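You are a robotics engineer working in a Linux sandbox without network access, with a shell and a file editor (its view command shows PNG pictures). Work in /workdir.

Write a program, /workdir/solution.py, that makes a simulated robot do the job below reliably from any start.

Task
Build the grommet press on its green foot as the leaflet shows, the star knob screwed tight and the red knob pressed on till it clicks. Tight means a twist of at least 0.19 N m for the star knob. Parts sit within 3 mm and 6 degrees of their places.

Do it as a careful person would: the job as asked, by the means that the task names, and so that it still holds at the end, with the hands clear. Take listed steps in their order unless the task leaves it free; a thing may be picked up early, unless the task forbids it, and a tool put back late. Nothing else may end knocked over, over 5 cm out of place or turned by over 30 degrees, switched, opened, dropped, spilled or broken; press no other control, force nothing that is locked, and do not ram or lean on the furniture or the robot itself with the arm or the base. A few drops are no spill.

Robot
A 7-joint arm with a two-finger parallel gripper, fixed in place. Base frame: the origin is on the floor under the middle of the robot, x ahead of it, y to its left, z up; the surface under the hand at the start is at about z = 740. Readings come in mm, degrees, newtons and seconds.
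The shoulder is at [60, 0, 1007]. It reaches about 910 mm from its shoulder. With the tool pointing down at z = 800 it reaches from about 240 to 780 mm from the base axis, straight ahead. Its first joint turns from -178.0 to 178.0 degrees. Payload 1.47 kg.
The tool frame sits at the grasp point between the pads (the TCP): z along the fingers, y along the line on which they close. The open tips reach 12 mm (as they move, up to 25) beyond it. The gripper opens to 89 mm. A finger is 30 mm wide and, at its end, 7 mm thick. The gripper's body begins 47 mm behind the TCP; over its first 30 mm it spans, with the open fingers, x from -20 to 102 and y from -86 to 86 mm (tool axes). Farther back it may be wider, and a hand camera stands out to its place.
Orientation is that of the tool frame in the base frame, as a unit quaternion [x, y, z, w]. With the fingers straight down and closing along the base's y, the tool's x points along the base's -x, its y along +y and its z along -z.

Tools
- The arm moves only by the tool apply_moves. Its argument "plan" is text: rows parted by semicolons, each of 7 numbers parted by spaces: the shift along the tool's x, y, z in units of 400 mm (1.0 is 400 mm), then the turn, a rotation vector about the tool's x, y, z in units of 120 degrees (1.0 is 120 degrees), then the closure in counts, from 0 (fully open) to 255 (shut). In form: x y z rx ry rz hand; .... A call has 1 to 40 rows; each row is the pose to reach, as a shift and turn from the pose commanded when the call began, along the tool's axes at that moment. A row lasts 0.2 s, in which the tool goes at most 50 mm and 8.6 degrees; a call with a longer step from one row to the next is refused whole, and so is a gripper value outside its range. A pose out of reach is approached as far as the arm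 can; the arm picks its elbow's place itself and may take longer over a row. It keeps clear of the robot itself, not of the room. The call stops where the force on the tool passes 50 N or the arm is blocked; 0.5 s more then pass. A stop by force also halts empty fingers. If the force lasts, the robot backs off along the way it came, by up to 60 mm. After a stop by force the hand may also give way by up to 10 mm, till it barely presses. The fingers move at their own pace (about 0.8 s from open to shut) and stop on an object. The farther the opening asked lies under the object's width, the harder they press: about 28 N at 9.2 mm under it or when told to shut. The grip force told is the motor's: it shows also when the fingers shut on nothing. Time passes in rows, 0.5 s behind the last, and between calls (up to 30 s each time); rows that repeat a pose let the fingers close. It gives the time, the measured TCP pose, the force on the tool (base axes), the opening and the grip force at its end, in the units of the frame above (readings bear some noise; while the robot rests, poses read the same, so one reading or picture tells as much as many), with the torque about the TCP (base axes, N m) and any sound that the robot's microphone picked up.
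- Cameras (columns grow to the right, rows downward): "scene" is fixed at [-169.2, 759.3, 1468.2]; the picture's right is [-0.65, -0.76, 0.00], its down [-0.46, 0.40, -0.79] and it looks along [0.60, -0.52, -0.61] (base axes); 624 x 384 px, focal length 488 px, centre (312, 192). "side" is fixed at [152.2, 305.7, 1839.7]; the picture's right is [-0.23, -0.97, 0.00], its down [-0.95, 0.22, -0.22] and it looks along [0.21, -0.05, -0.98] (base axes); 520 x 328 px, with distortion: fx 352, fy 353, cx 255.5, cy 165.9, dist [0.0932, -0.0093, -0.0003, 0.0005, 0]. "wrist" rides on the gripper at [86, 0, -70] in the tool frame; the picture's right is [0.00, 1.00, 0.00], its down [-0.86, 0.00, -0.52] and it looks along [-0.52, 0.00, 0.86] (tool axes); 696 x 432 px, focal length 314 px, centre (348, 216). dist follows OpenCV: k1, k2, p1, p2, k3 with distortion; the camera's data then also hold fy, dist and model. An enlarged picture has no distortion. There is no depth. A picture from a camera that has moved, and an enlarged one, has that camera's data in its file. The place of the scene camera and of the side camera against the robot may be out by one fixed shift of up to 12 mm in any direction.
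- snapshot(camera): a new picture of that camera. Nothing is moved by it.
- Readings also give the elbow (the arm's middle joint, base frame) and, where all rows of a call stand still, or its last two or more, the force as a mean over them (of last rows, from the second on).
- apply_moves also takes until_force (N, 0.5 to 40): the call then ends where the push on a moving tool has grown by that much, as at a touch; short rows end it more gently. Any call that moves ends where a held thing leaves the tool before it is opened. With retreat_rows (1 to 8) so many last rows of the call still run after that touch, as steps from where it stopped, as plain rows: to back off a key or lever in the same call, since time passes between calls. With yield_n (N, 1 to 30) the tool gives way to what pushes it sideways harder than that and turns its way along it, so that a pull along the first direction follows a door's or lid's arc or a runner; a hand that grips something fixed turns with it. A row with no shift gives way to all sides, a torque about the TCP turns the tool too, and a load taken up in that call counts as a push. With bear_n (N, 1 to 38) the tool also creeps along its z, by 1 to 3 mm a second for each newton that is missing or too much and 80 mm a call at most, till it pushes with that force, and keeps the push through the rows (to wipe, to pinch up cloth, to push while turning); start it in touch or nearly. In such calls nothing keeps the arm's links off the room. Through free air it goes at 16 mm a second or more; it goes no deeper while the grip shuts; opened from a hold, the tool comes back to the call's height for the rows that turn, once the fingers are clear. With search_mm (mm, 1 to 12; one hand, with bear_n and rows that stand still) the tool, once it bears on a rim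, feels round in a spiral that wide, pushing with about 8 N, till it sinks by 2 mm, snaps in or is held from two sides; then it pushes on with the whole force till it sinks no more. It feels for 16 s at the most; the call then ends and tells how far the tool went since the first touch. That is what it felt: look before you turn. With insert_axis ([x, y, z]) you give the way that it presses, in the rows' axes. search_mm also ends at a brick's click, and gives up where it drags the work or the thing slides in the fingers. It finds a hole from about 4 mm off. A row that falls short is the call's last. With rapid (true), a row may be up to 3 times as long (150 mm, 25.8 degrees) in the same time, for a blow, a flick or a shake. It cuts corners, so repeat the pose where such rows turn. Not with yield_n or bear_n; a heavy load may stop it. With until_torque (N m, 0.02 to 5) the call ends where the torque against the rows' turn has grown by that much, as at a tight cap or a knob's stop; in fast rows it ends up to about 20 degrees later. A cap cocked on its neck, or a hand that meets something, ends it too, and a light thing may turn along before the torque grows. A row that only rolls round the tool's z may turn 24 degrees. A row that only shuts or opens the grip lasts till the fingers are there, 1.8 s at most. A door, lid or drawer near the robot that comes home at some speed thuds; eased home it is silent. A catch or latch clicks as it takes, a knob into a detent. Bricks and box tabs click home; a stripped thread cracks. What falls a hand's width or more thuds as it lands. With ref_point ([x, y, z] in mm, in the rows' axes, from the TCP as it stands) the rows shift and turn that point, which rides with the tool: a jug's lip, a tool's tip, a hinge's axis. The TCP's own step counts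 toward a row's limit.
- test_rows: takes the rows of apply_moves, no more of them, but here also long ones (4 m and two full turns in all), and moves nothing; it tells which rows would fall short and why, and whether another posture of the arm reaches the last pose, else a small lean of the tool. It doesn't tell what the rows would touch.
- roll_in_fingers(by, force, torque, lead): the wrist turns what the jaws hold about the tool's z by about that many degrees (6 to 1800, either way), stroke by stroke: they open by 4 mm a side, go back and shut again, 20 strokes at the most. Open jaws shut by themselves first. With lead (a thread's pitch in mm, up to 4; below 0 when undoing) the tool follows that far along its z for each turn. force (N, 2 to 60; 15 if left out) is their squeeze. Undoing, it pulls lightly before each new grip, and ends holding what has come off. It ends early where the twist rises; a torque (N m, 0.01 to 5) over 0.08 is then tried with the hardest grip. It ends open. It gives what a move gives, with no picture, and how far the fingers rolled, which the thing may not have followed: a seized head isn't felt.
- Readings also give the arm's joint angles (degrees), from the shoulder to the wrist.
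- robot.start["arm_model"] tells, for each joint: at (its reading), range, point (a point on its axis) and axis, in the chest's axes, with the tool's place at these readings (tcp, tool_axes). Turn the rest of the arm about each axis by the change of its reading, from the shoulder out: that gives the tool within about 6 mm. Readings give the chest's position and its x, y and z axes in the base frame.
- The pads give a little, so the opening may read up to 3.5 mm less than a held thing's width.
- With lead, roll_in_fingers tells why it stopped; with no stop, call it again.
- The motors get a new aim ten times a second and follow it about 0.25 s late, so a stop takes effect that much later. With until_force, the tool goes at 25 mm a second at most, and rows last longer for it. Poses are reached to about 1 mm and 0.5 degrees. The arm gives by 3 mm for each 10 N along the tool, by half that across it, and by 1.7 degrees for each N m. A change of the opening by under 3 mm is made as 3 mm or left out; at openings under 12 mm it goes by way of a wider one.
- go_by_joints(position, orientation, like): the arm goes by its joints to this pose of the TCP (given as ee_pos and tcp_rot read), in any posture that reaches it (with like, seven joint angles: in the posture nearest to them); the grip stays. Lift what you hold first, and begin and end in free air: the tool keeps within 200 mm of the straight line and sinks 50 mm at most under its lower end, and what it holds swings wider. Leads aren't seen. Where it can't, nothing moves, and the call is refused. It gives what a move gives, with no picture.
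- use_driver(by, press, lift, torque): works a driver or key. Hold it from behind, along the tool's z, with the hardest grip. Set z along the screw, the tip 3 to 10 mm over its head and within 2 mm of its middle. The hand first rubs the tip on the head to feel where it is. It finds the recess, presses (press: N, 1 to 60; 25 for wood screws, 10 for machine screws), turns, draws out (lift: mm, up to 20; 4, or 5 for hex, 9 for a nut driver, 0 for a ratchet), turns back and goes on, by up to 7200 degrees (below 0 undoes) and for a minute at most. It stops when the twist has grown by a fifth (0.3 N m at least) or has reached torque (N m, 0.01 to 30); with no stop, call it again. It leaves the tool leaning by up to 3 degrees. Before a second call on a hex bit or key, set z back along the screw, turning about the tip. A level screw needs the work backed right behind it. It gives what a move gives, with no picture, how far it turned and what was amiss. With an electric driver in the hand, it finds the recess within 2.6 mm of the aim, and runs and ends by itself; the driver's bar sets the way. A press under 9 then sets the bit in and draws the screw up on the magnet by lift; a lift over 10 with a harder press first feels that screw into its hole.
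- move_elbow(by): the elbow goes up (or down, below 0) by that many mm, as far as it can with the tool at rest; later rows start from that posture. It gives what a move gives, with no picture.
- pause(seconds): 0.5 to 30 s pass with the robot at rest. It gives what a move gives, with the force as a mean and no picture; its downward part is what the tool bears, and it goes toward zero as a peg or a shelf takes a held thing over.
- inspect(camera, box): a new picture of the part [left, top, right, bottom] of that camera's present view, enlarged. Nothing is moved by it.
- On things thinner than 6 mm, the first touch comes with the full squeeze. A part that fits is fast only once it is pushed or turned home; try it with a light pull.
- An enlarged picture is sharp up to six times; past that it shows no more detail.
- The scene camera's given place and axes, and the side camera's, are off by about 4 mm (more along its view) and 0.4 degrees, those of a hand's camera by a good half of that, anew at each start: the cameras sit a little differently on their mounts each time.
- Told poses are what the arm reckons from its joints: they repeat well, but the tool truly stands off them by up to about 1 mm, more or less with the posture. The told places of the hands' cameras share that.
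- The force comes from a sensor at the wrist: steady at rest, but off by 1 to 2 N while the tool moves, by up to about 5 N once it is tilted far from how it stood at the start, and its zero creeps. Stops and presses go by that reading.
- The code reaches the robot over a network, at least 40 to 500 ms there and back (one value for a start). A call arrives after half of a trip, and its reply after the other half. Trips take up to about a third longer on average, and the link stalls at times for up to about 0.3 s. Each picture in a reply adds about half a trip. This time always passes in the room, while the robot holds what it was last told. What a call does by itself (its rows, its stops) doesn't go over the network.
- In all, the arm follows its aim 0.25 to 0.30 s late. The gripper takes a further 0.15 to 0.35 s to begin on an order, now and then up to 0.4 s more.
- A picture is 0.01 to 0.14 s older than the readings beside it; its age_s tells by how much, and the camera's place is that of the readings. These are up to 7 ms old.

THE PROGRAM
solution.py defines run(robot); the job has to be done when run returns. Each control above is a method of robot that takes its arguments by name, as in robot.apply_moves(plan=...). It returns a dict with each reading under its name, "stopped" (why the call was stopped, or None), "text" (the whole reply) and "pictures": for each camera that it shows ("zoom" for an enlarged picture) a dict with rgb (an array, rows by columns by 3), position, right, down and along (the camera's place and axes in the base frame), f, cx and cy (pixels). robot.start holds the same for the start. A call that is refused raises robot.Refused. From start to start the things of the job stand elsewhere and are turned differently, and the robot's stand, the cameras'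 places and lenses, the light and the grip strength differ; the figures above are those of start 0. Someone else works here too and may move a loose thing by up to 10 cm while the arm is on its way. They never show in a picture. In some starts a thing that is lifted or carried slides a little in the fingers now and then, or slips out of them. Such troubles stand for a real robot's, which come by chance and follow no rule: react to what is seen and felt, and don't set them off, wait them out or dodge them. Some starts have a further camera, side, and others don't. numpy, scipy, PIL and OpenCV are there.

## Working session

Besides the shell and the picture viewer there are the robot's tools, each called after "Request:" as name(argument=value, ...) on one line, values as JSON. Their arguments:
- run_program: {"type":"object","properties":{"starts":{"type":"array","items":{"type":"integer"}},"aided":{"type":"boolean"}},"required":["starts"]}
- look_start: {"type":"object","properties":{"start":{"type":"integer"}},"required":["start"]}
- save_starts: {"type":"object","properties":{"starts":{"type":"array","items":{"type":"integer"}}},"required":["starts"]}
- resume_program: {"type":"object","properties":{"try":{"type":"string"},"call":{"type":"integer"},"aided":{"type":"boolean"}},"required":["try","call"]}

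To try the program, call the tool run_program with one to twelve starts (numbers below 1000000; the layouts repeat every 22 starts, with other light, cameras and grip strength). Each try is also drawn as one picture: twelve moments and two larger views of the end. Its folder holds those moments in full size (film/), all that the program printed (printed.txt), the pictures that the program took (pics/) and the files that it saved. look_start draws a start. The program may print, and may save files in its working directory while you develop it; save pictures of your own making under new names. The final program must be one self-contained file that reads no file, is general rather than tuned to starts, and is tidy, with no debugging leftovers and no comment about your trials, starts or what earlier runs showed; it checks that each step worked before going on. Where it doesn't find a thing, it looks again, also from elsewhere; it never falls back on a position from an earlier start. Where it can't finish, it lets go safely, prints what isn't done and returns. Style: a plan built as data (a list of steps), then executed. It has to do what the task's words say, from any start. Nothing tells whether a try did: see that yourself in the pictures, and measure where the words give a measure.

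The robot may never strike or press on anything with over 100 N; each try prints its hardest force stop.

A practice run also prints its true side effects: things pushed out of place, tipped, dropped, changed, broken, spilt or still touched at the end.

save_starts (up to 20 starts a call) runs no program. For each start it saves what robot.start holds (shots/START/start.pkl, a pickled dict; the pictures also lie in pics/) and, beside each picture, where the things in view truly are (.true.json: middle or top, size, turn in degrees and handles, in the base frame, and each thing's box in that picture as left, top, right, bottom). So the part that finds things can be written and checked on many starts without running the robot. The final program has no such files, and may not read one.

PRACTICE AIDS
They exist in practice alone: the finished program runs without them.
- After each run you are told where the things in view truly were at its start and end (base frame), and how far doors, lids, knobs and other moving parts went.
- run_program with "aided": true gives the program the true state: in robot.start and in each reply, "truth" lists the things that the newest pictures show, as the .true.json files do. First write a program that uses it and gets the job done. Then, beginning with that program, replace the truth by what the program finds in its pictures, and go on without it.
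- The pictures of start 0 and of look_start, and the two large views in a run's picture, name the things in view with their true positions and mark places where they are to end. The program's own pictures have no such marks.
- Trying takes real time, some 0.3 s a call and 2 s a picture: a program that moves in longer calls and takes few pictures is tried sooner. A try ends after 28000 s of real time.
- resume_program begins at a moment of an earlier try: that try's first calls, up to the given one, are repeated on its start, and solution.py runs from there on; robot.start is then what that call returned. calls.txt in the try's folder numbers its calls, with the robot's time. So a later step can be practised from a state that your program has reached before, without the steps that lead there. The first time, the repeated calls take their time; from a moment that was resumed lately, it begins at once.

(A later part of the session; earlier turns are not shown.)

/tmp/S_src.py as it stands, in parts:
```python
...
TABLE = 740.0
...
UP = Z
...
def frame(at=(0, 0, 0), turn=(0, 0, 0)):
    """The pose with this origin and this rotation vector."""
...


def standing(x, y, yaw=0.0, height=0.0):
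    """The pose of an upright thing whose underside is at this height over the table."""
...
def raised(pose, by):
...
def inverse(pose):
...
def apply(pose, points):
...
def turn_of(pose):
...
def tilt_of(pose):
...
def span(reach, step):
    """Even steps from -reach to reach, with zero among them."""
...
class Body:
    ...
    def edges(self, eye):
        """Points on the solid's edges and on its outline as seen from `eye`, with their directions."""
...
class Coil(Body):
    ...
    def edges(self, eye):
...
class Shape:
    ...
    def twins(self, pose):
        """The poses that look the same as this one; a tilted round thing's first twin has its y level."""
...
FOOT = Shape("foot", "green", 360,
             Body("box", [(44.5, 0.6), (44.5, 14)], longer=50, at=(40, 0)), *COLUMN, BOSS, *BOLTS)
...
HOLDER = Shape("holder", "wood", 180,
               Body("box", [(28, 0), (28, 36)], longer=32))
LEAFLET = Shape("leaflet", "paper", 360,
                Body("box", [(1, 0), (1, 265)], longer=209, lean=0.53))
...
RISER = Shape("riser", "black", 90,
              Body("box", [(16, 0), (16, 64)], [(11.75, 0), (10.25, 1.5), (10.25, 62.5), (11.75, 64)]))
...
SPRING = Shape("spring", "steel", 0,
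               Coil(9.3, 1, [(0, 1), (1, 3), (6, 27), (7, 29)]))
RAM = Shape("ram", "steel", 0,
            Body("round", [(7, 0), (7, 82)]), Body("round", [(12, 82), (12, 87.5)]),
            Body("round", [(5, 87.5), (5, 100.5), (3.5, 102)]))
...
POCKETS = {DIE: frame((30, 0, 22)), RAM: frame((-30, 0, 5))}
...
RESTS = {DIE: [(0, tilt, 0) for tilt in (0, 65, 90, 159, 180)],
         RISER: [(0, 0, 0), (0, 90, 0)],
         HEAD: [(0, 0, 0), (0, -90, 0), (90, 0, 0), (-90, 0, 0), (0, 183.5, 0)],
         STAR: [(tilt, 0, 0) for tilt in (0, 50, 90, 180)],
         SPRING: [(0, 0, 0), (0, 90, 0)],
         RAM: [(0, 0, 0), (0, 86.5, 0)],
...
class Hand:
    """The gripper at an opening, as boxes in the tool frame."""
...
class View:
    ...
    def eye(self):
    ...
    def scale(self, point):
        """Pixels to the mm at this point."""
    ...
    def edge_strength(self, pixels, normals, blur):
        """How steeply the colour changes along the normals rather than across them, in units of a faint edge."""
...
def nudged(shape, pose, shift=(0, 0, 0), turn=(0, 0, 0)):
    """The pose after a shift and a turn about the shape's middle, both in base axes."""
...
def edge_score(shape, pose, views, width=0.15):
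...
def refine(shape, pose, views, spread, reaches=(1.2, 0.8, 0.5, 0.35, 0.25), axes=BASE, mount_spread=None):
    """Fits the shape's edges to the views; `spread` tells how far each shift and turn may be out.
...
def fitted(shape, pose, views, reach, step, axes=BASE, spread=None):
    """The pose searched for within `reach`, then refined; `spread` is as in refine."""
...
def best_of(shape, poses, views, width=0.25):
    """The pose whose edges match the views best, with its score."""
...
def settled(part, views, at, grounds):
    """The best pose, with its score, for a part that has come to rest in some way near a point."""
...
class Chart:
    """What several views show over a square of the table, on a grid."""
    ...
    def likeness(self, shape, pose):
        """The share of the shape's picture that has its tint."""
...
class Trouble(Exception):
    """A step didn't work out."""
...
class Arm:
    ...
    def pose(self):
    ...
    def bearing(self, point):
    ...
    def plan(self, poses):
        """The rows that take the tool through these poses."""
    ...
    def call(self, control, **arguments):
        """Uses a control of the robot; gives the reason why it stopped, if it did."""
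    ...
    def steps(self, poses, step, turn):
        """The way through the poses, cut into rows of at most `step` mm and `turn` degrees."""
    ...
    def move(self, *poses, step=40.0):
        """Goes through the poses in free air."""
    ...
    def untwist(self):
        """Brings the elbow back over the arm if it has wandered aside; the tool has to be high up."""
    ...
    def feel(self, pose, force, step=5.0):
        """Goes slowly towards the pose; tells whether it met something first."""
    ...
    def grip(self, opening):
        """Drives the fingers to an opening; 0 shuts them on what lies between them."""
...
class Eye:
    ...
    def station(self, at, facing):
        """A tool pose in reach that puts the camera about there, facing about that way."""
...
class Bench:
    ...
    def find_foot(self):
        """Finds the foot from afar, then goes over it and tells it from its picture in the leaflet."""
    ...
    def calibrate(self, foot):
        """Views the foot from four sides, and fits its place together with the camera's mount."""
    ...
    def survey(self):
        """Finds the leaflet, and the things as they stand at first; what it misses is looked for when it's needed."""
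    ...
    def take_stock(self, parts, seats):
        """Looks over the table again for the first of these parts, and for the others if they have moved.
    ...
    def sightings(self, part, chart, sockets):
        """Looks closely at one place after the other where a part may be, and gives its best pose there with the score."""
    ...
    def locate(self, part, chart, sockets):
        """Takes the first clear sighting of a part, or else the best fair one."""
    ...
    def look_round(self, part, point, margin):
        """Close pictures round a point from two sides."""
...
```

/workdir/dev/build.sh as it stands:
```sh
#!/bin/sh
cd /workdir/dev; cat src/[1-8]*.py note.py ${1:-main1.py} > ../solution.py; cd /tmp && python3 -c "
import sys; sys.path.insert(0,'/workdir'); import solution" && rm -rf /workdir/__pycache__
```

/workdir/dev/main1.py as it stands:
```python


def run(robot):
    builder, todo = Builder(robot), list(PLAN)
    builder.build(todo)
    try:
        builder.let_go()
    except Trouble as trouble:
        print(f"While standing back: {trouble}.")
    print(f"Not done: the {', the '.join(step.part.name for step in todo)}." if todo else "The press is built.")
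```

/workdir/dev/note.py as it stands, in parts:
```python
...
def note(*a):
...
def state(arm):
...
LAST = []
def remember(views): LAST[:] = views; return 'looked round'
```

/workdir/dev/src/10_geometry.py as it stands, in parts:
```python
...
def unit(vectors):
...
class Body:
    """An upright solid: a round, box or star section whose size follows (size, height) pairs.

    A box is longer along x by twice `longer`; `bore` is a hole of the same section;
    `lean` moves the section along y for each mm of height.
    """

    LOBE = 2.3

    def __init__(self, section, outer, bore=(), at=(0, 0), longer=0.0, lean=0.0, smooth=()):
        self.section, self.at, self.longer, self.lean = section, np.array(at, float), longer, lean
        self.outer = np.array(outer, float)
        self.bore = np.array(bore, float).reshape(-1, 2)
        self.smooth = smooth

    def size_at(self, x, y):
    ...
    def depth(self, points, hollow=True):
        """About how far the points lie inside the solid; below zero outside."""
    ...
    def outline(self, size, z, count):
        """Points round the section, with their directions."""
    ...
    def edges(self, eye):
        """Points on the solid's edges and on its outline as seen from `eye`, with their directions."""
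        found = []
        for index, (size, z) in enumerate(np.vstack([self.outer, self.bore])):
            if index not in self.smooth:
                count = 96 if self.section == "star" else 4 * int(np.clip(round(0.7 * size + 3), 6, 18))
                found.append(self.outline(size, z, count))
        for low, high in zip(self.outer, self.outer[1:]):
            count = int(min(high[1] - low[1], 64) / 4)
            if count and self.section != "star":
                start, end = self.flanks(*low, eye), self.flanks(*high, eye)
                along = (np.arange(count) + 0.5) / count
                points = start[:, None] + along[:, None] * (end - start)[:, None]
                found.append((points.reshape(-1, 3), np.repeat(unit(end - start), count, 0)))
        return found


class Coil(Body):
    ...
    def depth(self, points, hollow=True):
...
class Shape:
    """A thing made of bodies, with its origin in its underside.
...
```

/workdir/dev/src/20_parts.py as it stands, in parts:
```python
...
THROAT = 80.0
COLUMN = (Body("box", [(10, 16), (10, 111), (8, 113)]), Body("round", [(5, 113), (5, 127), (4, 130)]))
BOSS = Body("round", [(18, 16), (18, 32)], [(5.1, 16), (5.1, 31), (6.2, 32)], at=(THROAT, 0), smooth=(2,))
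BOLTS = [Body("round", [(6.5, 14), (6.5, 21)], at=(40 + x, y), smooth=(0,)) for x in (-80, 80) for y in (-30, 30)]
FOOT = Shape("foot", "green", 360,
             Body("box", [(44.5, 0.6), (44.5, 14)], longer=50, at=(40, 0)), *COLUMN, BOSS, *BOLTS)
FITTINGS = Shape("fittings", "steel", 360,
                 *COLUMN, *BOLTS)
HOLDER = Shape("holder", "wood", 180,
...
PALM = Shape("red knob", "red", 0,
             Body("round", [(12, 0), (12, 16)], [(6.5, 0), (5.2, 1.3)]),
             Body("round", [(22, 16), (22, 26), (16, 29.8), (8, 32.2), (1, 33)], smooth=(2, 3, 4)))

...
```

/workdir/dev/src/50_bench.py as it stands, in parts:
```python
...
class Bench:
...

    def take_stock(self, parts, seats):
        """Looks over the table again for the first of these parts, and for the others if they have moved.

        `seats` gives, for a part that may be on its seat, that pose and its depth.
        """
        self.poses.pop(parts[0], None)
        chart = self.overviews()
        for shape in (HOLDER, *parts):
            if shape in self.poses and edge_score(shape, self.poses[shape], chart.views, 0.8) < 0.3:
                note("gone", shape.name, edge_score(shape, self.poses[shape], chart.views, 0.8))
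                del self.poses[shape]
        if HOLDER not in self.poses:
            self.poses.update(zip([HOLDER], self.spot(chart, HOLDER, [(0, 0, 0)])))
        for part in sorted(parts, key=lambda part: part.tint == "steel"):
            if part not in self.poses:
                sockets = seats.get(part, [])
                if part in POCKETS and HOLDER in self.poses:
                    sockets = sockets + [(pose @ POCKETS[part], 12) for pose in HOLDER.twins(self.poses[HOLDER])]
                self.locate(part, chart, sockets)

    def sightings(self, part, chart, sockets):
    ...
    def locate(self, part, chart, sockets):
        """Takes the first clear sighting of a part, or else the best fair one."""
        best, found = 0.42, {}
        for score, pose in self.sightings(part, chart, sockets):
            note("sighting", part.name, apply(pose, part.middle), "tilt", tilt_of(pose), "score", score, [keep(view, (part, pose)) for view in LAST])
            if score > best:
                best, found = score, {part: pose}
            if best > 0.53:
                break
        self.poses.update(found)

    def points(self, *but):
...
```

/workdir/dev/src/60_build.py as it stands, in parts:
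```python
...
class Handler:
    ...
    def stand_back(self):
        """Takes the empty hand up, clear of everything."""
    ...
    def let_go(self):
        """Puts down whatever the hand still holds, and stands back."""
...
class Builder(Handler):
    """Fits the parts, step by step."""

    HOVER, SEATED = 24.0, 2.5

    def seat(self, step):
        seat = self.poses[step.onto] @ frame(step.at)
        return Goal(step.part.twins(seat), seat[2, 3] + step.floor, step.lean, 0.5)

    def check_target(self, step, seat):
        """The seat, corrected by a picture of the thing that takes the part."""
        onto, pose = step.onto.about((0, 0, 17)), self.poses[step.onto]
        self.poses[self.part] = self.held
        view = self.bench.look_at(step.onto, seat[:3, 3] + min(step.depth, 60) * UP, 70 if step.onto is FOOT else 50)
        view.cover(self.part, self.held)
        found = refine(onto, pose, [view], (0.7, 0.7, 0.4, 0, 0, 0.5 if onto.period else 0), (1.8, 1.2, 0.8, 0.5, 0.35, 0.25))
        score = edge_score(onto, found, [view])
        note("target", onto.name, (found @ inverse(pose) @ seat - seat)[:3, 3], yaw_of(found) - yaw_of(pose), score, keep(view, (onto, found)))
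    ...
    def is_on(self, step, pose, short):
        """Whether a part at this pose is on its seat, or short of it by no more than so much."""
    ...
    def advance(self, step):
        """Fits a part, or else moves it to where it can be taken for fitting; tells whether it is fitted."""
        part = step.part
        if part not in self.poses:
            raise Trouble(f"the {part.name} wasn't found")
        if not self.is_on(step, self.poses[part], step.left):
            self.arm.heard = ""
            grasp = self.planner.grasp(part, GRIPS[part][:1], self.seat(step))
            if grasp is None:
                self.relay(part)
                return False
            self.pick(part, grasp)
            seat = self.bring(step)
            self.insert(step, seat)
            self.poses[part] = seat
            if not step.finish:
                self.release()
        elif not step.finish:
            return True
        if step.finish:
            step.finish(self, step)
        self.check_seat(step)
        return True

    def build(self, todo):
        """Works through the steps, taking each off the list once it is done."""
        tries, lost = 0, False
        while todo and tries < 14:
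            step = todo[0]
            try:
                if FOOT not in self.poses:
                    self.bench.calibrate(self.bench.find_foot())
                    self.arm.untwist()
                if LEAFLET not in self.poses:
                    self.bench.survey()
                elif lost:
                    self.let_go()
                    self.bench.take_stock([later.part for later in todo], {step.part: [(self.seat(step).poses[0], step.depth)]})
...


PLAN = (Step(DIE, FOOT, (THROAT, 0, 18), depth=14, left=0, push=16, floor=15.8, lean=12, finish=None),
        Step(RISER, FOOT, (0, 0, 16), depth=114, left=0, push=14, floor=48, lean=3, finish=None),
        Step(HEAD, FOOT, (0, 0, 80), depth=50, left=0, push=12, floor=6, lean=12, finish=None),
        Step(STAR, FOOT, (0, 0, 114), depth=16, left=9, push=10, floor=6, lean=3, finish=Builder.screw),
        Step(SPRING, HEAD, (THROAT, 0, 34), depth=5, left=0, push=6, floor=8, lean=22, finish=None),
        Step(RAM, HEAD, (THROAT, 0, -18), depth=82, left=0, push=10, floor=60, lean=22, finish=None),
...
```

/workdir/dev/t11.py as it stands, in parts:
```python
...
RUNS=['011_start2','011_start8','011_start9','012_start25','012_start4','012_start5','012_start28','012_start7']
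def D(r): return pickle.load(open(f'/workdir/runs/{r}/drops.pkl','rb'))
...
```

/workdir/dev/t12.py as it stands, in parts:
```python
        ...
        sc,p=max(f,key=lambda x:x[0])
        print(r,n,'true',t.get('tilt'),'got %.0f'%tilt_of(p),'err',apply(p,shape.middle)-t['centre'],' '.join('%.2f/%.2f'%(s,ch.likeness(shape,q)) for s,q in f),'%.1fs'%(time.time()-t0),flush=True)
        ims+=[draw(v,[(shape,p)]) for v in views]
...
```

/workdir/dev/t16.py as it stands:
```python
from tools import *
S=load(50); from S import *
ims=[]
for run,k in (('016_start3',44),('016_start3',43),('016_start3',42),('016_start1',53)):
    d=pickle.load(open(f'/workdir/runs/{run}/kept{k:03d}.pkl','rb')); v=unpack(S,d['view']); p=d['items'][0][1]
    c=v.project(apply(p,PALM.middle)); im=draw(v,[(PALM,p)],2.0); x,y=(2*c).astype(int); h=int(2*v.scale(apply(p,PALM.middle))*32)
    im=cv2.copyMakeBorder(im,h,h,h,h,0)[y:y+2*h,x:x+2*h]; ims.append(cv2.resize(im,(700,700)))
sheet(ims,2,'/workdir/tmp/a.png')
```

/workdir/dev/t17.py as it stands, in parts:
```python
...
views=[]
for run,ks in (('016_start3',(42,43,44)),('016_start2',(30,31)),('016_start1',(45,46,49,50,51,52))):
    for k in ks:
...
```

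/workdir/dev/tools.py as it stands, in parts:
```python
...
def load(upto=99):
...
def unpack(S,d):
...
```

```bash
cd /workdir/dev; python3 - <<'E'
import re
def sub(f,a,b):
    s=open(f).read(); assert s.count(a)==1,(f,a,s.count(a)); open(f,'w').write(s.replace(a,b))
f='src/10_geometry.py'
sub(f,'''    `lean` moves the section along y for each mm of height.
''','''    `lean` moves the section along y for each mm of height. The rings of the pairs listed in `smooth`
    show only as part of the outline, those in `blank` not at all.
''')
sub(f,'lean=0.0, smooth=()):','lean=0.0, smooth=(), blank=()):')
sub(f,'        self.smooth = smooth\n','        self.smooth, self.blank = smooth, blank\n')
sub(f,'''            if index not in self.smooth:
                count = 96 if self.section == "star" else 4 * int(np.clip(round(0.7 * size + 3), 6, 18))
                found.append(self.outline(size, z, count))
''','''            count = 96 if self.section == "star" else 4 * int(np.clip(round(0.7 * size + 3), 6, 18))
            points, ways = self.outline(size, z, count)
            shown = np.full(count, index not in self.blank)
            if index in self.smooth:
                shown = self.depth(points + 1.5 * unit(points - eye)) < 0
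            found.append((points[shown], ways[shown]))
''')
f='src/20_parts.py'
sub(f,'at=(THROAT, 0), smooth=(2,))','at=(THROAT, 0), blank=(2,))')
sub(f,'at=(40 + x, y), smooth=(0,))','at=(40 + x, y), blank=(0,))')
sub(f,'(16, 29.8), (8, 32.2), (1, 33)], smooth=(2, 3, 4)))','(17.6, 30.3), (10, 32.3), (1, 33)], smooth=(2, 3), blank=(4,)))')
sub(f,'''FITTINGS = Shape("fittings", "steel", 360,
                 *COLUMN, *BOLTS)''','FITTINGS = Shape("fittings", "steel", 360, *COLUMN, *BOLTS)')
E
cat > t18.py <<'E'
from t11 import *
for run,k in (('016_start3',44),('016_start3',43),('016_start3',42),('016_start1',53),('016_start2',32),('016_start2',31),('016_start1',52),('016_start1',46)):
    d=pickle.load(open(f'/workdir/runs/{run}/kept{k:03d}.pkl','rb')); v=unpack(S,d['view']); p=d['items'][0][1]
    q=refine(PALM,p,[v],(2,2,2,.3,.3,0),(1.5,1.2,.8,.5,.35,.25)); q2=refine(PALM,p,[v],(.4,.4,.7,.3,.3,0))
    print(run,k,'%.2f %.2f %.2f'%(edge_score(PALM,p,[v]),edge_score(PALM,q,[v]),edge_score(PALM,q2,[v])),np.round((q-p)[:3,3],2).tolist(),np.round((q2-p)[:3,3],2).tolist())
E
python3 t18.py; python3 t16.py
```

```text
016_start3 44 0.81 0.82 0.82 [-0.25, -0.29, -0.47] [-0.0, -0.03, -0.18]
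016_start3 43 0.79 0.78 0.78 [0.02, 0.02, 0.07] [0.0, 0.0, 0.05]
016_start3 42 0.84 0.84 0.84 [0.06, 0.05, 0.17] [0.03, 0.02, 0.1]
016_start1 53 0.45 0.47 0.48 [-0.41, 0.01, -0.69] [-0.03, 0.05, -0.23]
016_start2 32 0.88 0.89 0.89 [-0.03, 0.07, -0.08] [-0.01, 0.05, -0.05]
016_start2 31 0.73 0.76 0.75 [-0.05, 0.16, 0.6] [-0.03, -0.0, 0.23]
016_start1 52 0.64 0.68 0.65 [-0.33, 0.29, 1.02] [-0.07, 0.01, 0.26]
016_start1 46 0.58 0.83 0.59 [0.75, 0.61, 2.27] [-0.02, 0.09, 0.05]
```

View /workdir/tmp/a.png

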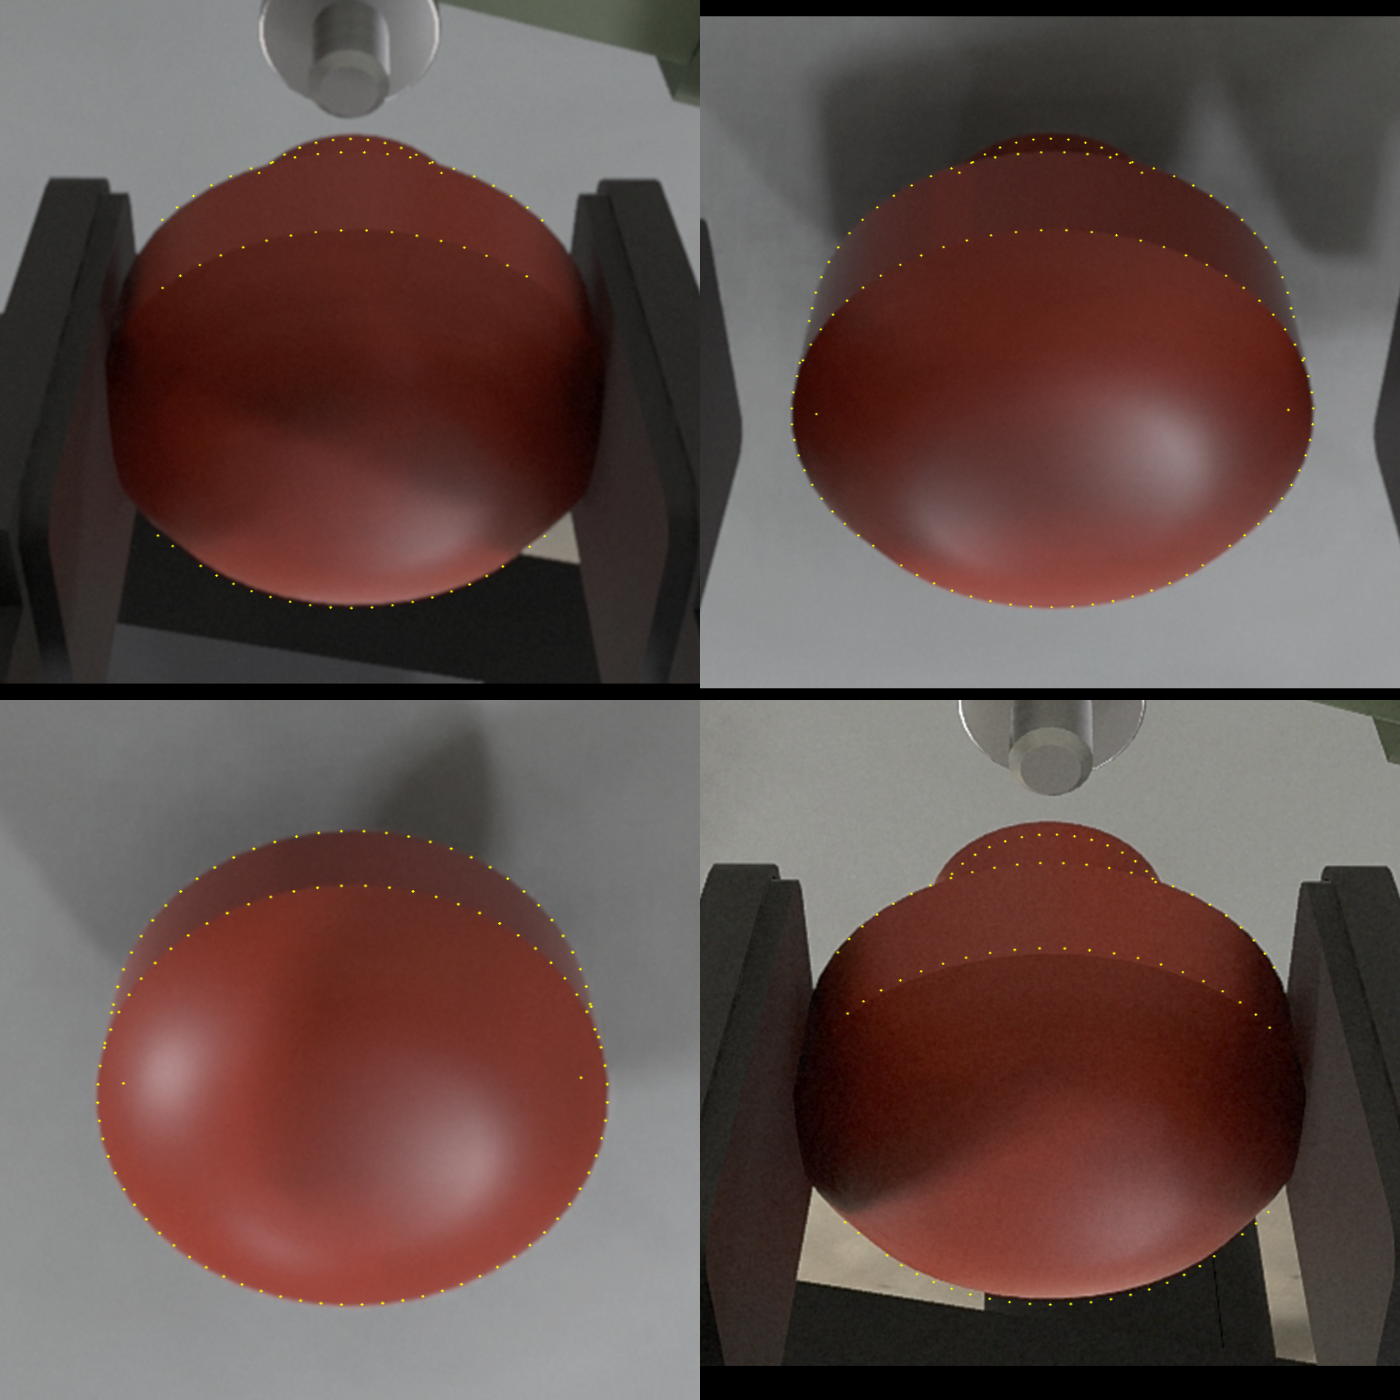

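```bash
cd /workdir/dev; cat > t19.py <<'E'
from t11 import *
for run,k in (('016_start1',53),('016_start1',52),('016_start1',51)):
    d=pickle.load(open(f'/workdir/runs/{run}/kept{k:03d}.pkl','rb')); v=unpack(S,d['view']); p=d['items'][0][1]
    ac=unit(v.pose[:3,0]*(X+Y)); axes=np.column_stack([np.cross(ac,UP),ac,UP])
    for t in range(-12,13,3):
        q=nudged(PALM,p,turn=t*ac); q=fitted(PALM,q,[v],(4,0.5,4,0,0,0),0.5,axes,(.4,.4,.7,.2,.5,0))
        print(k,t,'%.2f'%edge_score(PALM,q,[v]),(apply(q,PALM.middle)-apply(p,PALM.middle))@axes,'tilt %.1f'%tilt_of(q))
E
python3 t19.py
cat > t20.py <<'E'
from t11 import *
P={s.name:s for s in RESTS}
def stats(part,pose,views):
    ch=Chart(views,apply(pose,part.middle),6); lk=ch.likeness(part,pose); out=[]
    for v in views:
        pts,px,nr=v.edges(part,pose)
        if len(pts)<10: out.append(0); continue
        s=v.edge_strength(px,nr,0.25*v.scale(apply(pose,part.middle))); s=s/(s+1)
        def mom(w): return np.linalg.eigvalsh((nr*w[:,None]).T@nr)[0]
        out.append(mom(s)/max(mom(np.ones(len(s))),3))
    return 'like %.2f weak %s'%(lk,' '.join('%.2f'%o for o in out))
if sys.argv[1]=='t':
  for r in RUNS:
    d=D(r)
    for n,vs in d['close'].items():
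        views=[unpack(S,v) for v in vs]; t=d['truth'][n]; sc,p=settled(P[n],views,np.array(t['centre']),[0,16] if t['centre'][2]>765 else [0])
        print('TRUE',r,n,t.get('tilt'),'got %.0f'%tilt_of(p),'d %.1f'%np.linalg.norm(apply(p,P[n].middle)-t['centre']),'%.2f'%sc,stats(P[n],p,views),flush=True)
else:
  for run,ks in (('016_start2',(36,38,44,46,52,56,58)),('016_start3',(48,50,54)),('016_start1',(57,59))):
    for k in ks:
        ds=[pickle.load(open(f'/workdir/runs/{run}/kept{j:03d}.pkl','rb')) for j in (k,k+1)]; views=[unpack(S,d['view']) for d in ds]
        for part in (RAM,SPRING,PALM,RISER):
            sc,p=settled(part,views,apply(ds[0]['items'][0][1],PALM.middle),[0])
            print('FALSE',run,k,part.name,'%.2f'%sc,stats(part,p,views),flush=True)
E
export OMP_NUM_THREADS=1 OPENBLAS_NUM_THREADS=1; (python3 t20.py t > /tmp/t.txt &  python3 t20.py f > /tmp/f.txt; wait); sort -k3,3 /tmp/t.txt; sort -k4,4 /tmp/f.txt
```

```text
53 -12 0.53 [-3.  -0.1  0.1] tilt 12.1
53 -9 0.40 [ 3.5 -0.1 -3.4] tilt 9.1
53 -6 0.45 [-2.  -0.1  0. ] tilt 6.1
53 -3 0.47 [-2.9 -0.1  1. ] tilt 3.1
53 0 0.48 [ 1.5 -0.  -1.5] tilt 0.2
53 3 0.74 [-1.4 -0.1  0.7] tilt 2.8
53 6 0.57 [-2.4  0.   1.7] tilt 5.9
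53 9 0.43 [-2.9  0.1  2.6] tilt 8.9
53 12 0.38 [-1.5 -0.5  1.5] tilt 12.0
52 -12 0.43 [-0.7  0.5 -1.5] tilt 46.0
52 -9 0.44 [-0.4  0.  -0. ] tilt 48.9
52 -6 0.43 [-0.1  0.5 -2. ] tilt 51.9
52 -3 0.52 [ 0.   0.5 -1.5] tilt 54.9
52 0 0.69 [ 0.4 -0.4  1.4] tilt 57.9
52 3 0.63 [-0.3 -0.3  1.4] tilt 60.7
52 6 0.48 [ 0.  -0.4  1.9] tilt 63.7
52 9 0.42 [ 0.5 -0.5  1.6] tilt 66.6
52 12 0.40 [ 0.6 -0.5  1.9] tilt 69.6
51 -12 0.38 [-0.9 -0.4  2.5] tilt 46.0
51 -9 0.40 [-0.9 -0.5  3.1] tilt 48.9
51 -6 0.42 [-0.5 -0.5  3.2] tilt 51.9
51 -3 0.47 [-0.   0.6 -2.4] tilt 54.9
51 0 0.63 [ 0.2 -0.1  1. ] tilt 57.9
51 3 0.55 [-0.8  0.1 -0.2] tilt 60.7
51 6 0.48 [ 0.1 -0.5  3.4] tilt 63.7
51 9 0.42 [ 0.6 -0.5  2.5] tilt 66.7
51 12 0.37 [ 0.5 -0.4  2. ] tilt 69.7
TRUE 011_start2 die 180 got 180 d 1.0 0.78 like 0.57 weak 0.75 0.74
TRUE 011_start8 die 65 got 65 d 0.8 0.64 like 0.79 weak 0.69 0.55
TRUE 011_start9 die 65 got 65 d 0.3 0.69 like 0.71 weak 0.60 0.74
TRUE 012_start25 die 65 got 65 d 0.7 0.70 like 0.78 weak 0.69 0.75
TRUE 012_start28 die 91 got 90 d 1.0 0.75 like 0.72 weak 0.75 0.75
TRUE 012_start4 die 65 got 65 d 0.6 0.59 like 0.74 weak 0.70 0.60
TRUE 012_start5 die 180 got 180 d 0.5 0.68 like 0.76 weak 0.74 0.55
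TRUE 012_start7 die 159 got 159 d 0.4 0.81 like 0.81 weak 0.78 0.84
TRUE 011_start8 head 0 got 0 d 1.3 0.69 like 0.88 weak 0.70 0.64
TRUE 011_start9 head 0 got 0 d 1.4 0.74 like 0.85 weak 0.73 0.72
TRUE 012_start25 head 0 got 0 d 1.3 0.73 like 0.83 weak 0.64 0.75
TRUE 012_start28 head 0 got 0 d 1.3 0.76 like 0.68 weak 0.79 0.70
TRUE 012_start4 head 90 got 90 d 0.9 0.67 like 0.74 weak 0.66 0.60
TRUE 012_start5 head 0 got 0 d 0.7 0.72 like 0.92 weak 0.72 0.67
TRUE 012_start7 head 0 got 0 d 0.9 0.74 like 0.82 weak 0.70 0.73
TRUE 011_start2 ram 86 got 86 d 4.1 0.45 like 0.30 weak 0.32 0.57
TRUE 011_start8 ram 0 got 0 d 0.6 0.61 like 0.17 weak 0.62 0.60
TRUE 011_start9 ram 0 got 0 d 0.6 0.75 like 0.21 weak 0.71 0.68
TRUE 012_start25 ram 0 got 0 d 0.5 0.66 like 0.14 weak 0.57 0.66
TRUE 012_start28 ram 86 got 86 d 0.5 0.57 like 0.32 weak 0.49 0.67
TRUE 012_start4 ram 0 got 0 d 1.3 0.71 like 0.25 weak 0.68 0.59
TRUE 012_start5 ram 0 got 0 d 0.5 0.66 like 0.15 weak 0.60 0.66
TRUE 012_start7 ram 86 got 86 d 0.5 0.54 like 0.34 weak 0.59 0.56
TRUE 011_start2 red knob 180 got 179 d 0.8 0.82 like 0.80 weak 0.84 0.80
TRUE 011_start8 red knob 180 got 179 d 1.2 0.74 like 0.88 weak 0.76 0.73
TRUE 011_start9 red knob 180 got 180 d 0.6 0.81 like 0.74 weak 0.80 0.78
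TRUE 012_start25 red knob 180 got 180 d 0.8 0.80 like 0.70 weak 0.78 0.80
TRUE 012_start28 red knob 180 got 180 d 0.7 0.82 like 0.74 weak 0.81 0.82
TRUE 012_start4 red knob 0 got 90 d 23.7 0.13 like 0.00 weak 0.10 0.09
TRUE 012_start5 red knob 180 got 179 d 0.4 0.73 like 0.81 weak 0.73 0.64
TRUE 011_start2 riser 0 got 0 d 0.8 0.89 like 0.94 weak 0.92 0.91
TRUE 011_start8 riser 0 got 0 d 1.6 0.85 like 0.77 weak 0.88 0.87
TRUE 011_start9 riser 0 got 0 d 0.3 0.90 like 0.87 weak 0.92 0.91
TRUE 012_start25 riser 90 got 90 d 0.4 0.84 like 0.94 weak 0.79 0.84
TRUE 012_start28 riser 0 got 0 d 0.7 0.84 like 0.69 weak 0.86 0.87
TRUE 012_start4 riser 0 got 0 d 0.7 0.83 like 0.91 weak 0.79 0.88
TRUE 012_start5 riser 90 got 90 d 0.7 0.74 like 0.97 weak 0.80 0.51
TRUE 012_start7 riser 90 got 90 d 0.4 0.88 like 0.93 weak 0.90 0.88
TRUE 011_start2 spring 0 got 0 d 0.3 0.72 like 0.62 weak 0.69 0.68
TRUE 011_start8 spring 180 got 0 d 1.5 0.64 like 0.55 weak 0.60 0.58
TRUE 011_start9 spring 90 got 90 d 0.8 0.65 like 0.42 weak 0.59 0.53
TRUE 012_start25 spring 90 got 90 d 0.6 0.66 like 0.44 weak 0.52 0.62
TRUE 012_start28 spring 90 got 90 d 1.1 0.67 like 0.48 weak 0.69 0.61
TRUE 012_start4 spring 90 got 90 d 0.5 0.55 like 0.45 weak 0.43 0.57
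TRUE 012_start5 spring 90 got 90 d 0.8 0.65 like 0.46 weak 0.57 0.52
TRUE 012_start7 spring 180 got 0 d 0.6 0.63 like 0.59 weak 0.57 0.52
TRUE 011_start2 star knob 180 got 180 d 0.7 0.58 like 0.91 weak 0.59 0.61
TRUE 011_start8 star knob 180 got 180 d 0.9 0.55 like 0.92 weak 0.55 0.55
TRUE 011_start9 star knob 180 got 180 d 0.8 0.58 like 0.94 weak 0.55 0.59
TRUE 012_start25 star knob 180 got 180 d 0.1 0.55 like 0.90 weak 0.55 0.58
TRUE 012_start28 star knob 180 got 180 d 0.8 0.54 like 0.83 weak 0.53 0.53
TRUE 012_start4 star knob 50 got 50 d 0.7 0.48 like 0.17 weak 0.50 0.48
TRUE 012_start5 star knob 0 got 0 d 1.3 0.56 like 0.90 weak 0.33 0.74
TRUE 012_start7 star knob 180 got 180 d 0.6 0.56 like 0.93 weak 0.57 0.54
FALSE 016_start1 57 ram 0.21 like 0.06 weak 0.08 0.15
FALSE 016_start1 59 ram 0.21 like 0.07 weak 0.10 0.00
FALSE 016_start2 36 ram 0.22 like 0.16 weak 0.23 0.20
FALSE 016_start2 38 ram 0.51 like 0.06 weak 0.07 0.06
FALSE 016_start2 44 ram 0.27 like 0.03 weak 0.33 0.12
FALSE 016_start2 46 ram 0.19 like 0.09 weak 0.17 0.26
FALSE 016_start2 52 ram 0.25 like 0.03 weak 0.02 0.10
FALSE 016_start2 56 ram 0.24 like 0.20 weak 0.24 0.08
FALSE 016_start2 58 ram 0.18 like 0.02 weak 0.09 0.00
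FALSE 016_start3 48 ram 0.21 like 0.15 weak 0.25 0.12
FALSE 016_start3 50 ram 0.25 like 0.01 weak 0.00 0.41
FALSE 016_start3 54 ram 0.24 like 0.01 weak 0.19 0.22
FALSE 016_start1 57 red knob 0.31 like 0.00 weak 0.12 0.19
FALSE 016_start1 59 red knob 0.48 like 0.00 weak 0.08 0.00
FALSE 016_start2 36 red knob 0.37 like 0.00 weak 0.05 0.07
FALSE 016_start2 38 red knob 0.46 like 0.00 weak 0.16 0.20
FALSE 016_start2 44 red knob 0.30 like 0.00 weak 0.04 0.07
FALSE 016_start2 46 red knob 0.38 like 0.00 weak 0.09 0.10
FALSE 016_start2 52 red knob 0.50 like 0.00 weak 0.15 0.16
FALSE 016_start2 56 red knob 0.31 like 0.00 weak 0.07 0.07
FALSE 016_start2 58 red knob 0.54 like 0.00 weak 0.08 0.00
FALSE 016_start3 48 red knob 0.38 like 0.00 weak 0.12 0.12
FALSE 016_start3 50 red knob 0.50 like 0.00 weak 0.00 0.06
FALSE 016_start3 54 red knob 0.46 like 0.00 weak 0.07 0.04
FALSE 016_start1 57 riser 0.34 like 0.01 weak 0.28 0.20
FALSE 016_start1 59 riser 0.12 like 0.11 weak 0.13 0.00
FALSE 016_start2 36 riser 0.54 like 0.10 weak 0.13 0.12
FALSE 016_start2 38 riser 0.31 like 0.15 weak 0.09 0.02
FALSE 016_start2 44 riser 0.43 like 0.08 weak 0.13 0.10
FALSE 016_start2 46 riser 0.35 like 0.10 weak 0.04 0.13
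FALSE 016_start2 52 riser 0.40 like 0.00 weak 0.06 0.11
FALSE 016_start2 56 riser 0.32 like 0.10 weak 0.25 0.15
FALSE 016_start2 58 riser 0.21 like 0.19 weak 0.13 0.00
FALSE 016_start3 48 riser 0.34 like 0.16 weak 0.35 0.06
FALSE 016_start3 50 riser 0.45 like 0.19 weak 0.00 0.02
FALSE 016_start3 54 riser 0.30 like 0.08 weak 0.13 0.05
FALSE 016_start1 57 spring 0.24 like 0.13 weak 0.18 0.19
FALSE 016_start1 59 spring 0.18 like 0.04 weak 0.10 0.00
FALSE 016_start2 36 spring 0.25 like 0.11 weak 0.10 0.22
FALSE 016_start2 38 spring 0.30 like 0.24 weak 0.16 0.17
FALSE 016_start2 44 spring 0.26 like 0.01 weak 0.10 0.12
FALSE 016_start2 46 spring 0.25 like 0.07 weak 0.18 0.17
FALSE 016_start2 52 spring 0.23 like 0.09 weak 0.19 0.19
FALSE 016_start2 56 spring 0.24 like 0.15 weak 0.11 0.12
FALSE 016_start2 58 spring 0.23 like 0.01 weak 0.18 0.00
FALSE 016_start3 48 spring 0.25 like 0.13 weak 0.10 0.15
FALSE 016_start3 50 spring 0.26 like 0.01 weak 0.00 0.18
FALSE 016_start3 54 spring 0.29 like 0.00 weak 0.21 0.19
```

```bash
cd /workdir/dev; cat > ed.py <<'E'
def sub(f,a,b):
    import glob
    f=glob.glob(f'/workdir/dev/src/{f}*.py')[0] if f.isdigit() else f
    s=open(f).read(); assert s.count(a)==1,(f,a,s.count(a)); open(f,'w').write(s.replace(a,b))
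E
python3 - <<'E'
from ed import sub
sub('30','''def search(shape,''','''def certainty(shape, pose, views):
    """Like the edge score, but along the direction that fits worst, so that one straight line can't earn it."""
    scores = []
    for view in views:
        _, pixels, normals = view.edges(shape, pose)
        strength = view.edge_strength(pixels, normals, 0.25 * view.scale(apply(pose, shape.middle)))
        found, due = (np.linalg.eigvalsh(weights * normals.T @ normals)[0] for weights in (strength / (strength + 1), 1))
        scores.append(found / max(due, 3))
    return np.mean(scores or 0)


def search(shape,''')
sub('30','spread=(0.7, 0.7, 0.3, sag','spread=(0.7, 0.7, 0.5, sag')
sub('30','''    """The best pose, with its score, for a part that has come to rest in some way near a point."""''','''    """The best pose for a part that has come to rest in some way near a point."""''')
sub('30','''    return max(found, key=lambda find: find[0])


def perched(part, seat, depth, views):
    """The best pose, with its score, for a part''','''    return max(found, key=lambda find: find[0])[1]


def perched(part, seat, depth, views):
    """The best pose for a part''')
sub('30','''    return best_of(part, [refine(part, pose, views, (0.3, 0.3, 0.7, 0.3, 0.3, 2 if turn or len(found) > 1 else 0))], views)''','''    return refine(part, pose, views, (0.3, 0.3, 0.7, 0.3, 0.3, 2 if turn or len(found) > 1 else 0))''')
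sub('40','''        """Goes through the poses in free air."""
        rows = self.steps(poses, step, 8.0)
''','''        """Goes through the poses in free air, and makes up for it if it ends off the last one."""
        for way in (poses, poses[-1:]):
            self.follow(self.steps(way, step, 8.0), step)
            miss = inverse(poses[-1]) @ self.pose
            if np.linalg.norm(miss[:3, 3]) < 12 and np.linalg.norm(turn_of(miss)) < 4:
                return
        raise Trouble("the arm didn't reach its pose")

    def follow(self, rows, step):
''')
sub('40','''        miss = inverse(poses[-1]) @ self.pose
        if np.linalg.norm(miss[:3, 3]) > 15 or np.linalg.norm(turn_of(miss)) > 4:
            raise Trouble("the arm didn't reach its pose")
''','')
sub('50','''        for roll, height in product(span(150, 30), (300, 380)):
            facing = self.arm.bearing(point) + roll + 180
            pose = self.eye.station(apply(standing(*point[:2], facing), (-0.5 * height, 0, height)), facing)
''','''        for roll, extra in product(span(150, 30), (0, 80)):
            facing, height = self.arm.bearing(point) + roll + 180, max(TABLE + 305 - point[2], 200) + extra
            pose = self.eye.station(apply(frame(point, (0, 0, facing)), (-0.55 * height, 0, height)), facing)
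''')
sub('50','''and gives its best pose there with the score."""
        for seat, depth in sockets:
            yield perched(part, seat, depth, self.look_round(part, apply(raised(seat, depth / 2), part.middle), depth / 2 + 8))
''','''and gives its best pose there with the views."""
        for seat, depth in sockets:
            views = self.look_round(part, apply(raised(seat, depth / 2), part.middle), depth / 2 + 8)
            yield perched(part, seat, depth, views), views
''')
sub('50','''                yield settled(part, self.look_round(part, middle, 25), middle, grounds)
''','''                views = self.look_round(part, middle, 25)
                yield settled(part, views, middle, grounds), views
''')
sub('50','''        best, found = 0.42, {}
        for score, pose in self.sightings(part, chart, sockets):
''','''        best, found = 0.33, {}
        for pose, views in self.sightings(part, chart, sockets):
            score = certainty(part, pose, views)
''')
sub('50','for view in LAST])','for view in views])')
sub('50','if best > 0.53:','if best > 0.47:')
sub('50','''        note(remember(views))
''','')
sub('60','np.array([0, 0.03, 0.18])','np.array([0, 0.03, 0.12])')
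sub('60','''            arm.grip(arm.opening + 10)
        self.stand_back()
''','''            arm.grip(arm.opening + 10)
        self.stand_back()
        arm.grip(Hand.WIDEST)
''')
sub('60','''        for force in (22, 32, 40, 40):
            if "snap" not in arm.heard:
                arm.feel(raised(pressing, -20), force, step=1.0)
''','''        for force in (28, 34, 40, 40):
            if "snap" not in arm.heard:
                arm.feel(raised(arm.pose, -38), force, step=1.0)
''')
sub('60','''        score, pose = perched(part, seat, 10, [view])
''','''        pose = perched(part, seat, 10, [view])
        score = edge_score(part, pose, [view])
''')
sub('60','''abs(gap[2, 3] - short / 2) < self.SEATED + short / 2 and''','''-4.5 < gap[2, 3] < short + 3.2 and''')
E
grep -n "settled(\|perched(" *.py src/*.py | grep -v "^src/30"
```

```text
t17.py:10:        vs=[unpack(S,v) for v in d['close']['red knob']]; sc,p=settled(PALM,vs,np.array(d['truth']['red knob']['centre']),[0])
t20.py:16:        views=[unpack(S,v) for v in vs]; t=d['truth'][n]; sc,p=settled(P[n],views,np.array(t['centre']),[0,16] if t['centre'][2]>765 else [0])
t20.py:23:            sc,p=settled(part,views,apply(ds[0]['items'][0][1],PALM.middle),[0])
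src/50_bench.py:191:            yield perched(part, seat, depth, views), views
src/50_bench.py:198:                yield settled(part, views, middle, grounds), views
src/60_build.py:233:        pose = perched(part, seat, 10, [view])
```

```bash
cd /workdir/dev; python3 - <<'E'
from ed import sub
sub('50','''    def take_stock(self, parts, seats):
        """Looks over the table again for the first of these parts, and for the others if they have moved.

        `seats` gives, for a part that may be on its seat, that pose and its depth.
        """
''','''    def take_stock(self, parts, socket):
        """Looks over the table again for the first of these parts, and for the others if they have moved.

        `socket` is the first part's seat with its depth. Gives the chart that it has made.
        """
''')
sub('50','''                sockets = seats.get(part, [])
                if part in POCKETS and HOLDER in self.poses:
                    sockets = sockets + [(pose @ POCKETS[part], 12) for pose in HOLDER.twins(self.poses[HOLDER])]
                self.locate(part, chart, sockets)
''','''                sockets = [socket] if part is parts[0] else []
                if part in POCKETS and HOLDER in self.poses:
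                    sockets += [(pose @ POCKETS[part], 12) for pose in HOLDER.twins(self.poses[HOLDER])]
                self.locate(part, chart, sockets)
        return chart
''')
sub('50','''        self.poses.update(found)
''','''        self.poses.update(found)
''')
s=open('src/60_build.py').read()
a=s.index('    def build(self, todo):'); b=s.index('PLAN = (')
s=s[:a]+'''    def is_placed(self, step):
        return step.part in self.poses and self.is_on(step, self.poses[step.part], step.left)

    def recover(self, plan):
        """Frees the hand and finds the parts again; goes a step back if the last one was knocked off a shallow seat."""
        step, last = plan[self.done], plan[self.done - 1]
        self.let_go()
        chart = self.bench.take_stock([later.part for later in plan[self.done:]], (self.seat(step).poses[0], step.depth))
        if self.done and last.depth < 10 and not self.is_placed(step):
            self.poses.pop(last.part)
            self.done -= 1
            self.bench.locate(last.part, chart, [(self.seat(last).poses[0], last.depth)])

    def build(self, plan):
        """Works through the steps until all are done or one has had too many tries."""
        tries, lost = [0] * len(plan), False
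        while self.done < len(plan) and tries[self.done] < 14:
            tries[self.done] += 1
            try:
                if FOOT not in self.poses:
                    self.bench.calibrate(self.bench.find_foot())
                    self.arm.untwist()
                if LEAFLET not in self.poses:
                    self.bench.survey()
                elif lost:
                    self.recover(plan)
                lost, step = False, plan[self.done]
                self.stand_back()
                note("==", step.part.name, state(self.arm))
                if self.advance(step):
                    print(f"The {step.part.name} is fitted.")
                    self.done += 1
            except Trouble as trouble:
                print(f"Trouble: {trouble}.")
                note("TROUBLE", trouble, state(self.arm))
                lost = True


'''+s[b:]
open('src/60_build.py','w').write(s)
sub('60','''    HOVER, SEATED = 24.0, 2.5

''','''    HOVER, SEATED = 24.0, 2.5

    def __init__(self, robot):
        super().__init__(robot)
        self.done = 0

''')
sub('60','if not self.is_on(step, self.poses[part], step.left):','if not self.is_placed(step):')
open('main1.py','w').write('''def run(robot):
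    builder = Builder(robot)
    builder.build(PLAN)
    try:
        builder.let_go()
    except Trouble as trouble:
        print(f"While standing back: {trouble}.")
    left = [step.part.name for step in PLAN[builder.done:]]
    print(f"Not done: the {', the '.join(left)}." if left else "The press is built.")
''')
E
cat > exp4.py <<'E'


# practice only: lets each part fall once, somewhere on its way
class Clumsy(Builder):
    def __init__(self, robot):
        super().__init__(robot)
        self.rng = np.random.default_rng(int(abs(robot.start['ee_pos'][1]) * 10) + int(np.asarray(robot.start['pictures']['wrist']['rgb']).mean() * 1000))
        self.dropped = set()
    def travel(self, goal):
        if self.part is None or self.part in self.dropped or (DROP and self.part not in DROP):
            return super().travel(goal)
        self.dropped.add(self.part)
        rows = self.arm.steps(self.planner.way(goal, self.part, self.hold), 25, 8)
        n = min(len(rows), 1 + int(self.rng.uniform(0, 1.15) * len(rows)))
        if n > 8: self.arm.move(*rows[:n - 6], step=30); rows = rows[n - 6:]; n = 6
        c = int(round(255 * (1 - (self.arm.opening + 5) / Hand.WIDEST)))
        a = self.arm.plan(rows[:n]); self.arm.closure = c
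        b = self.arm.plan((rows[n:] + rows[-1:] * 4)[:4])
        note("DROP", self.part.name, n, len(rows), apply(inverse(self.poses[FOOT]), (rows[n - 1] @ inverse(self.hold))[:3, 3]))
        try: self.arm.call("apply_moves", plan=a + "; " + b)
        except Trouble as t: note(t)
        self.arm.grip(0)
        raise Trouble("let fall")
DROP = ()
Builder = Clumsy
E
cat main1.py >> exp4.py; ./build.sh main1.py
```

```text
(no output)
```

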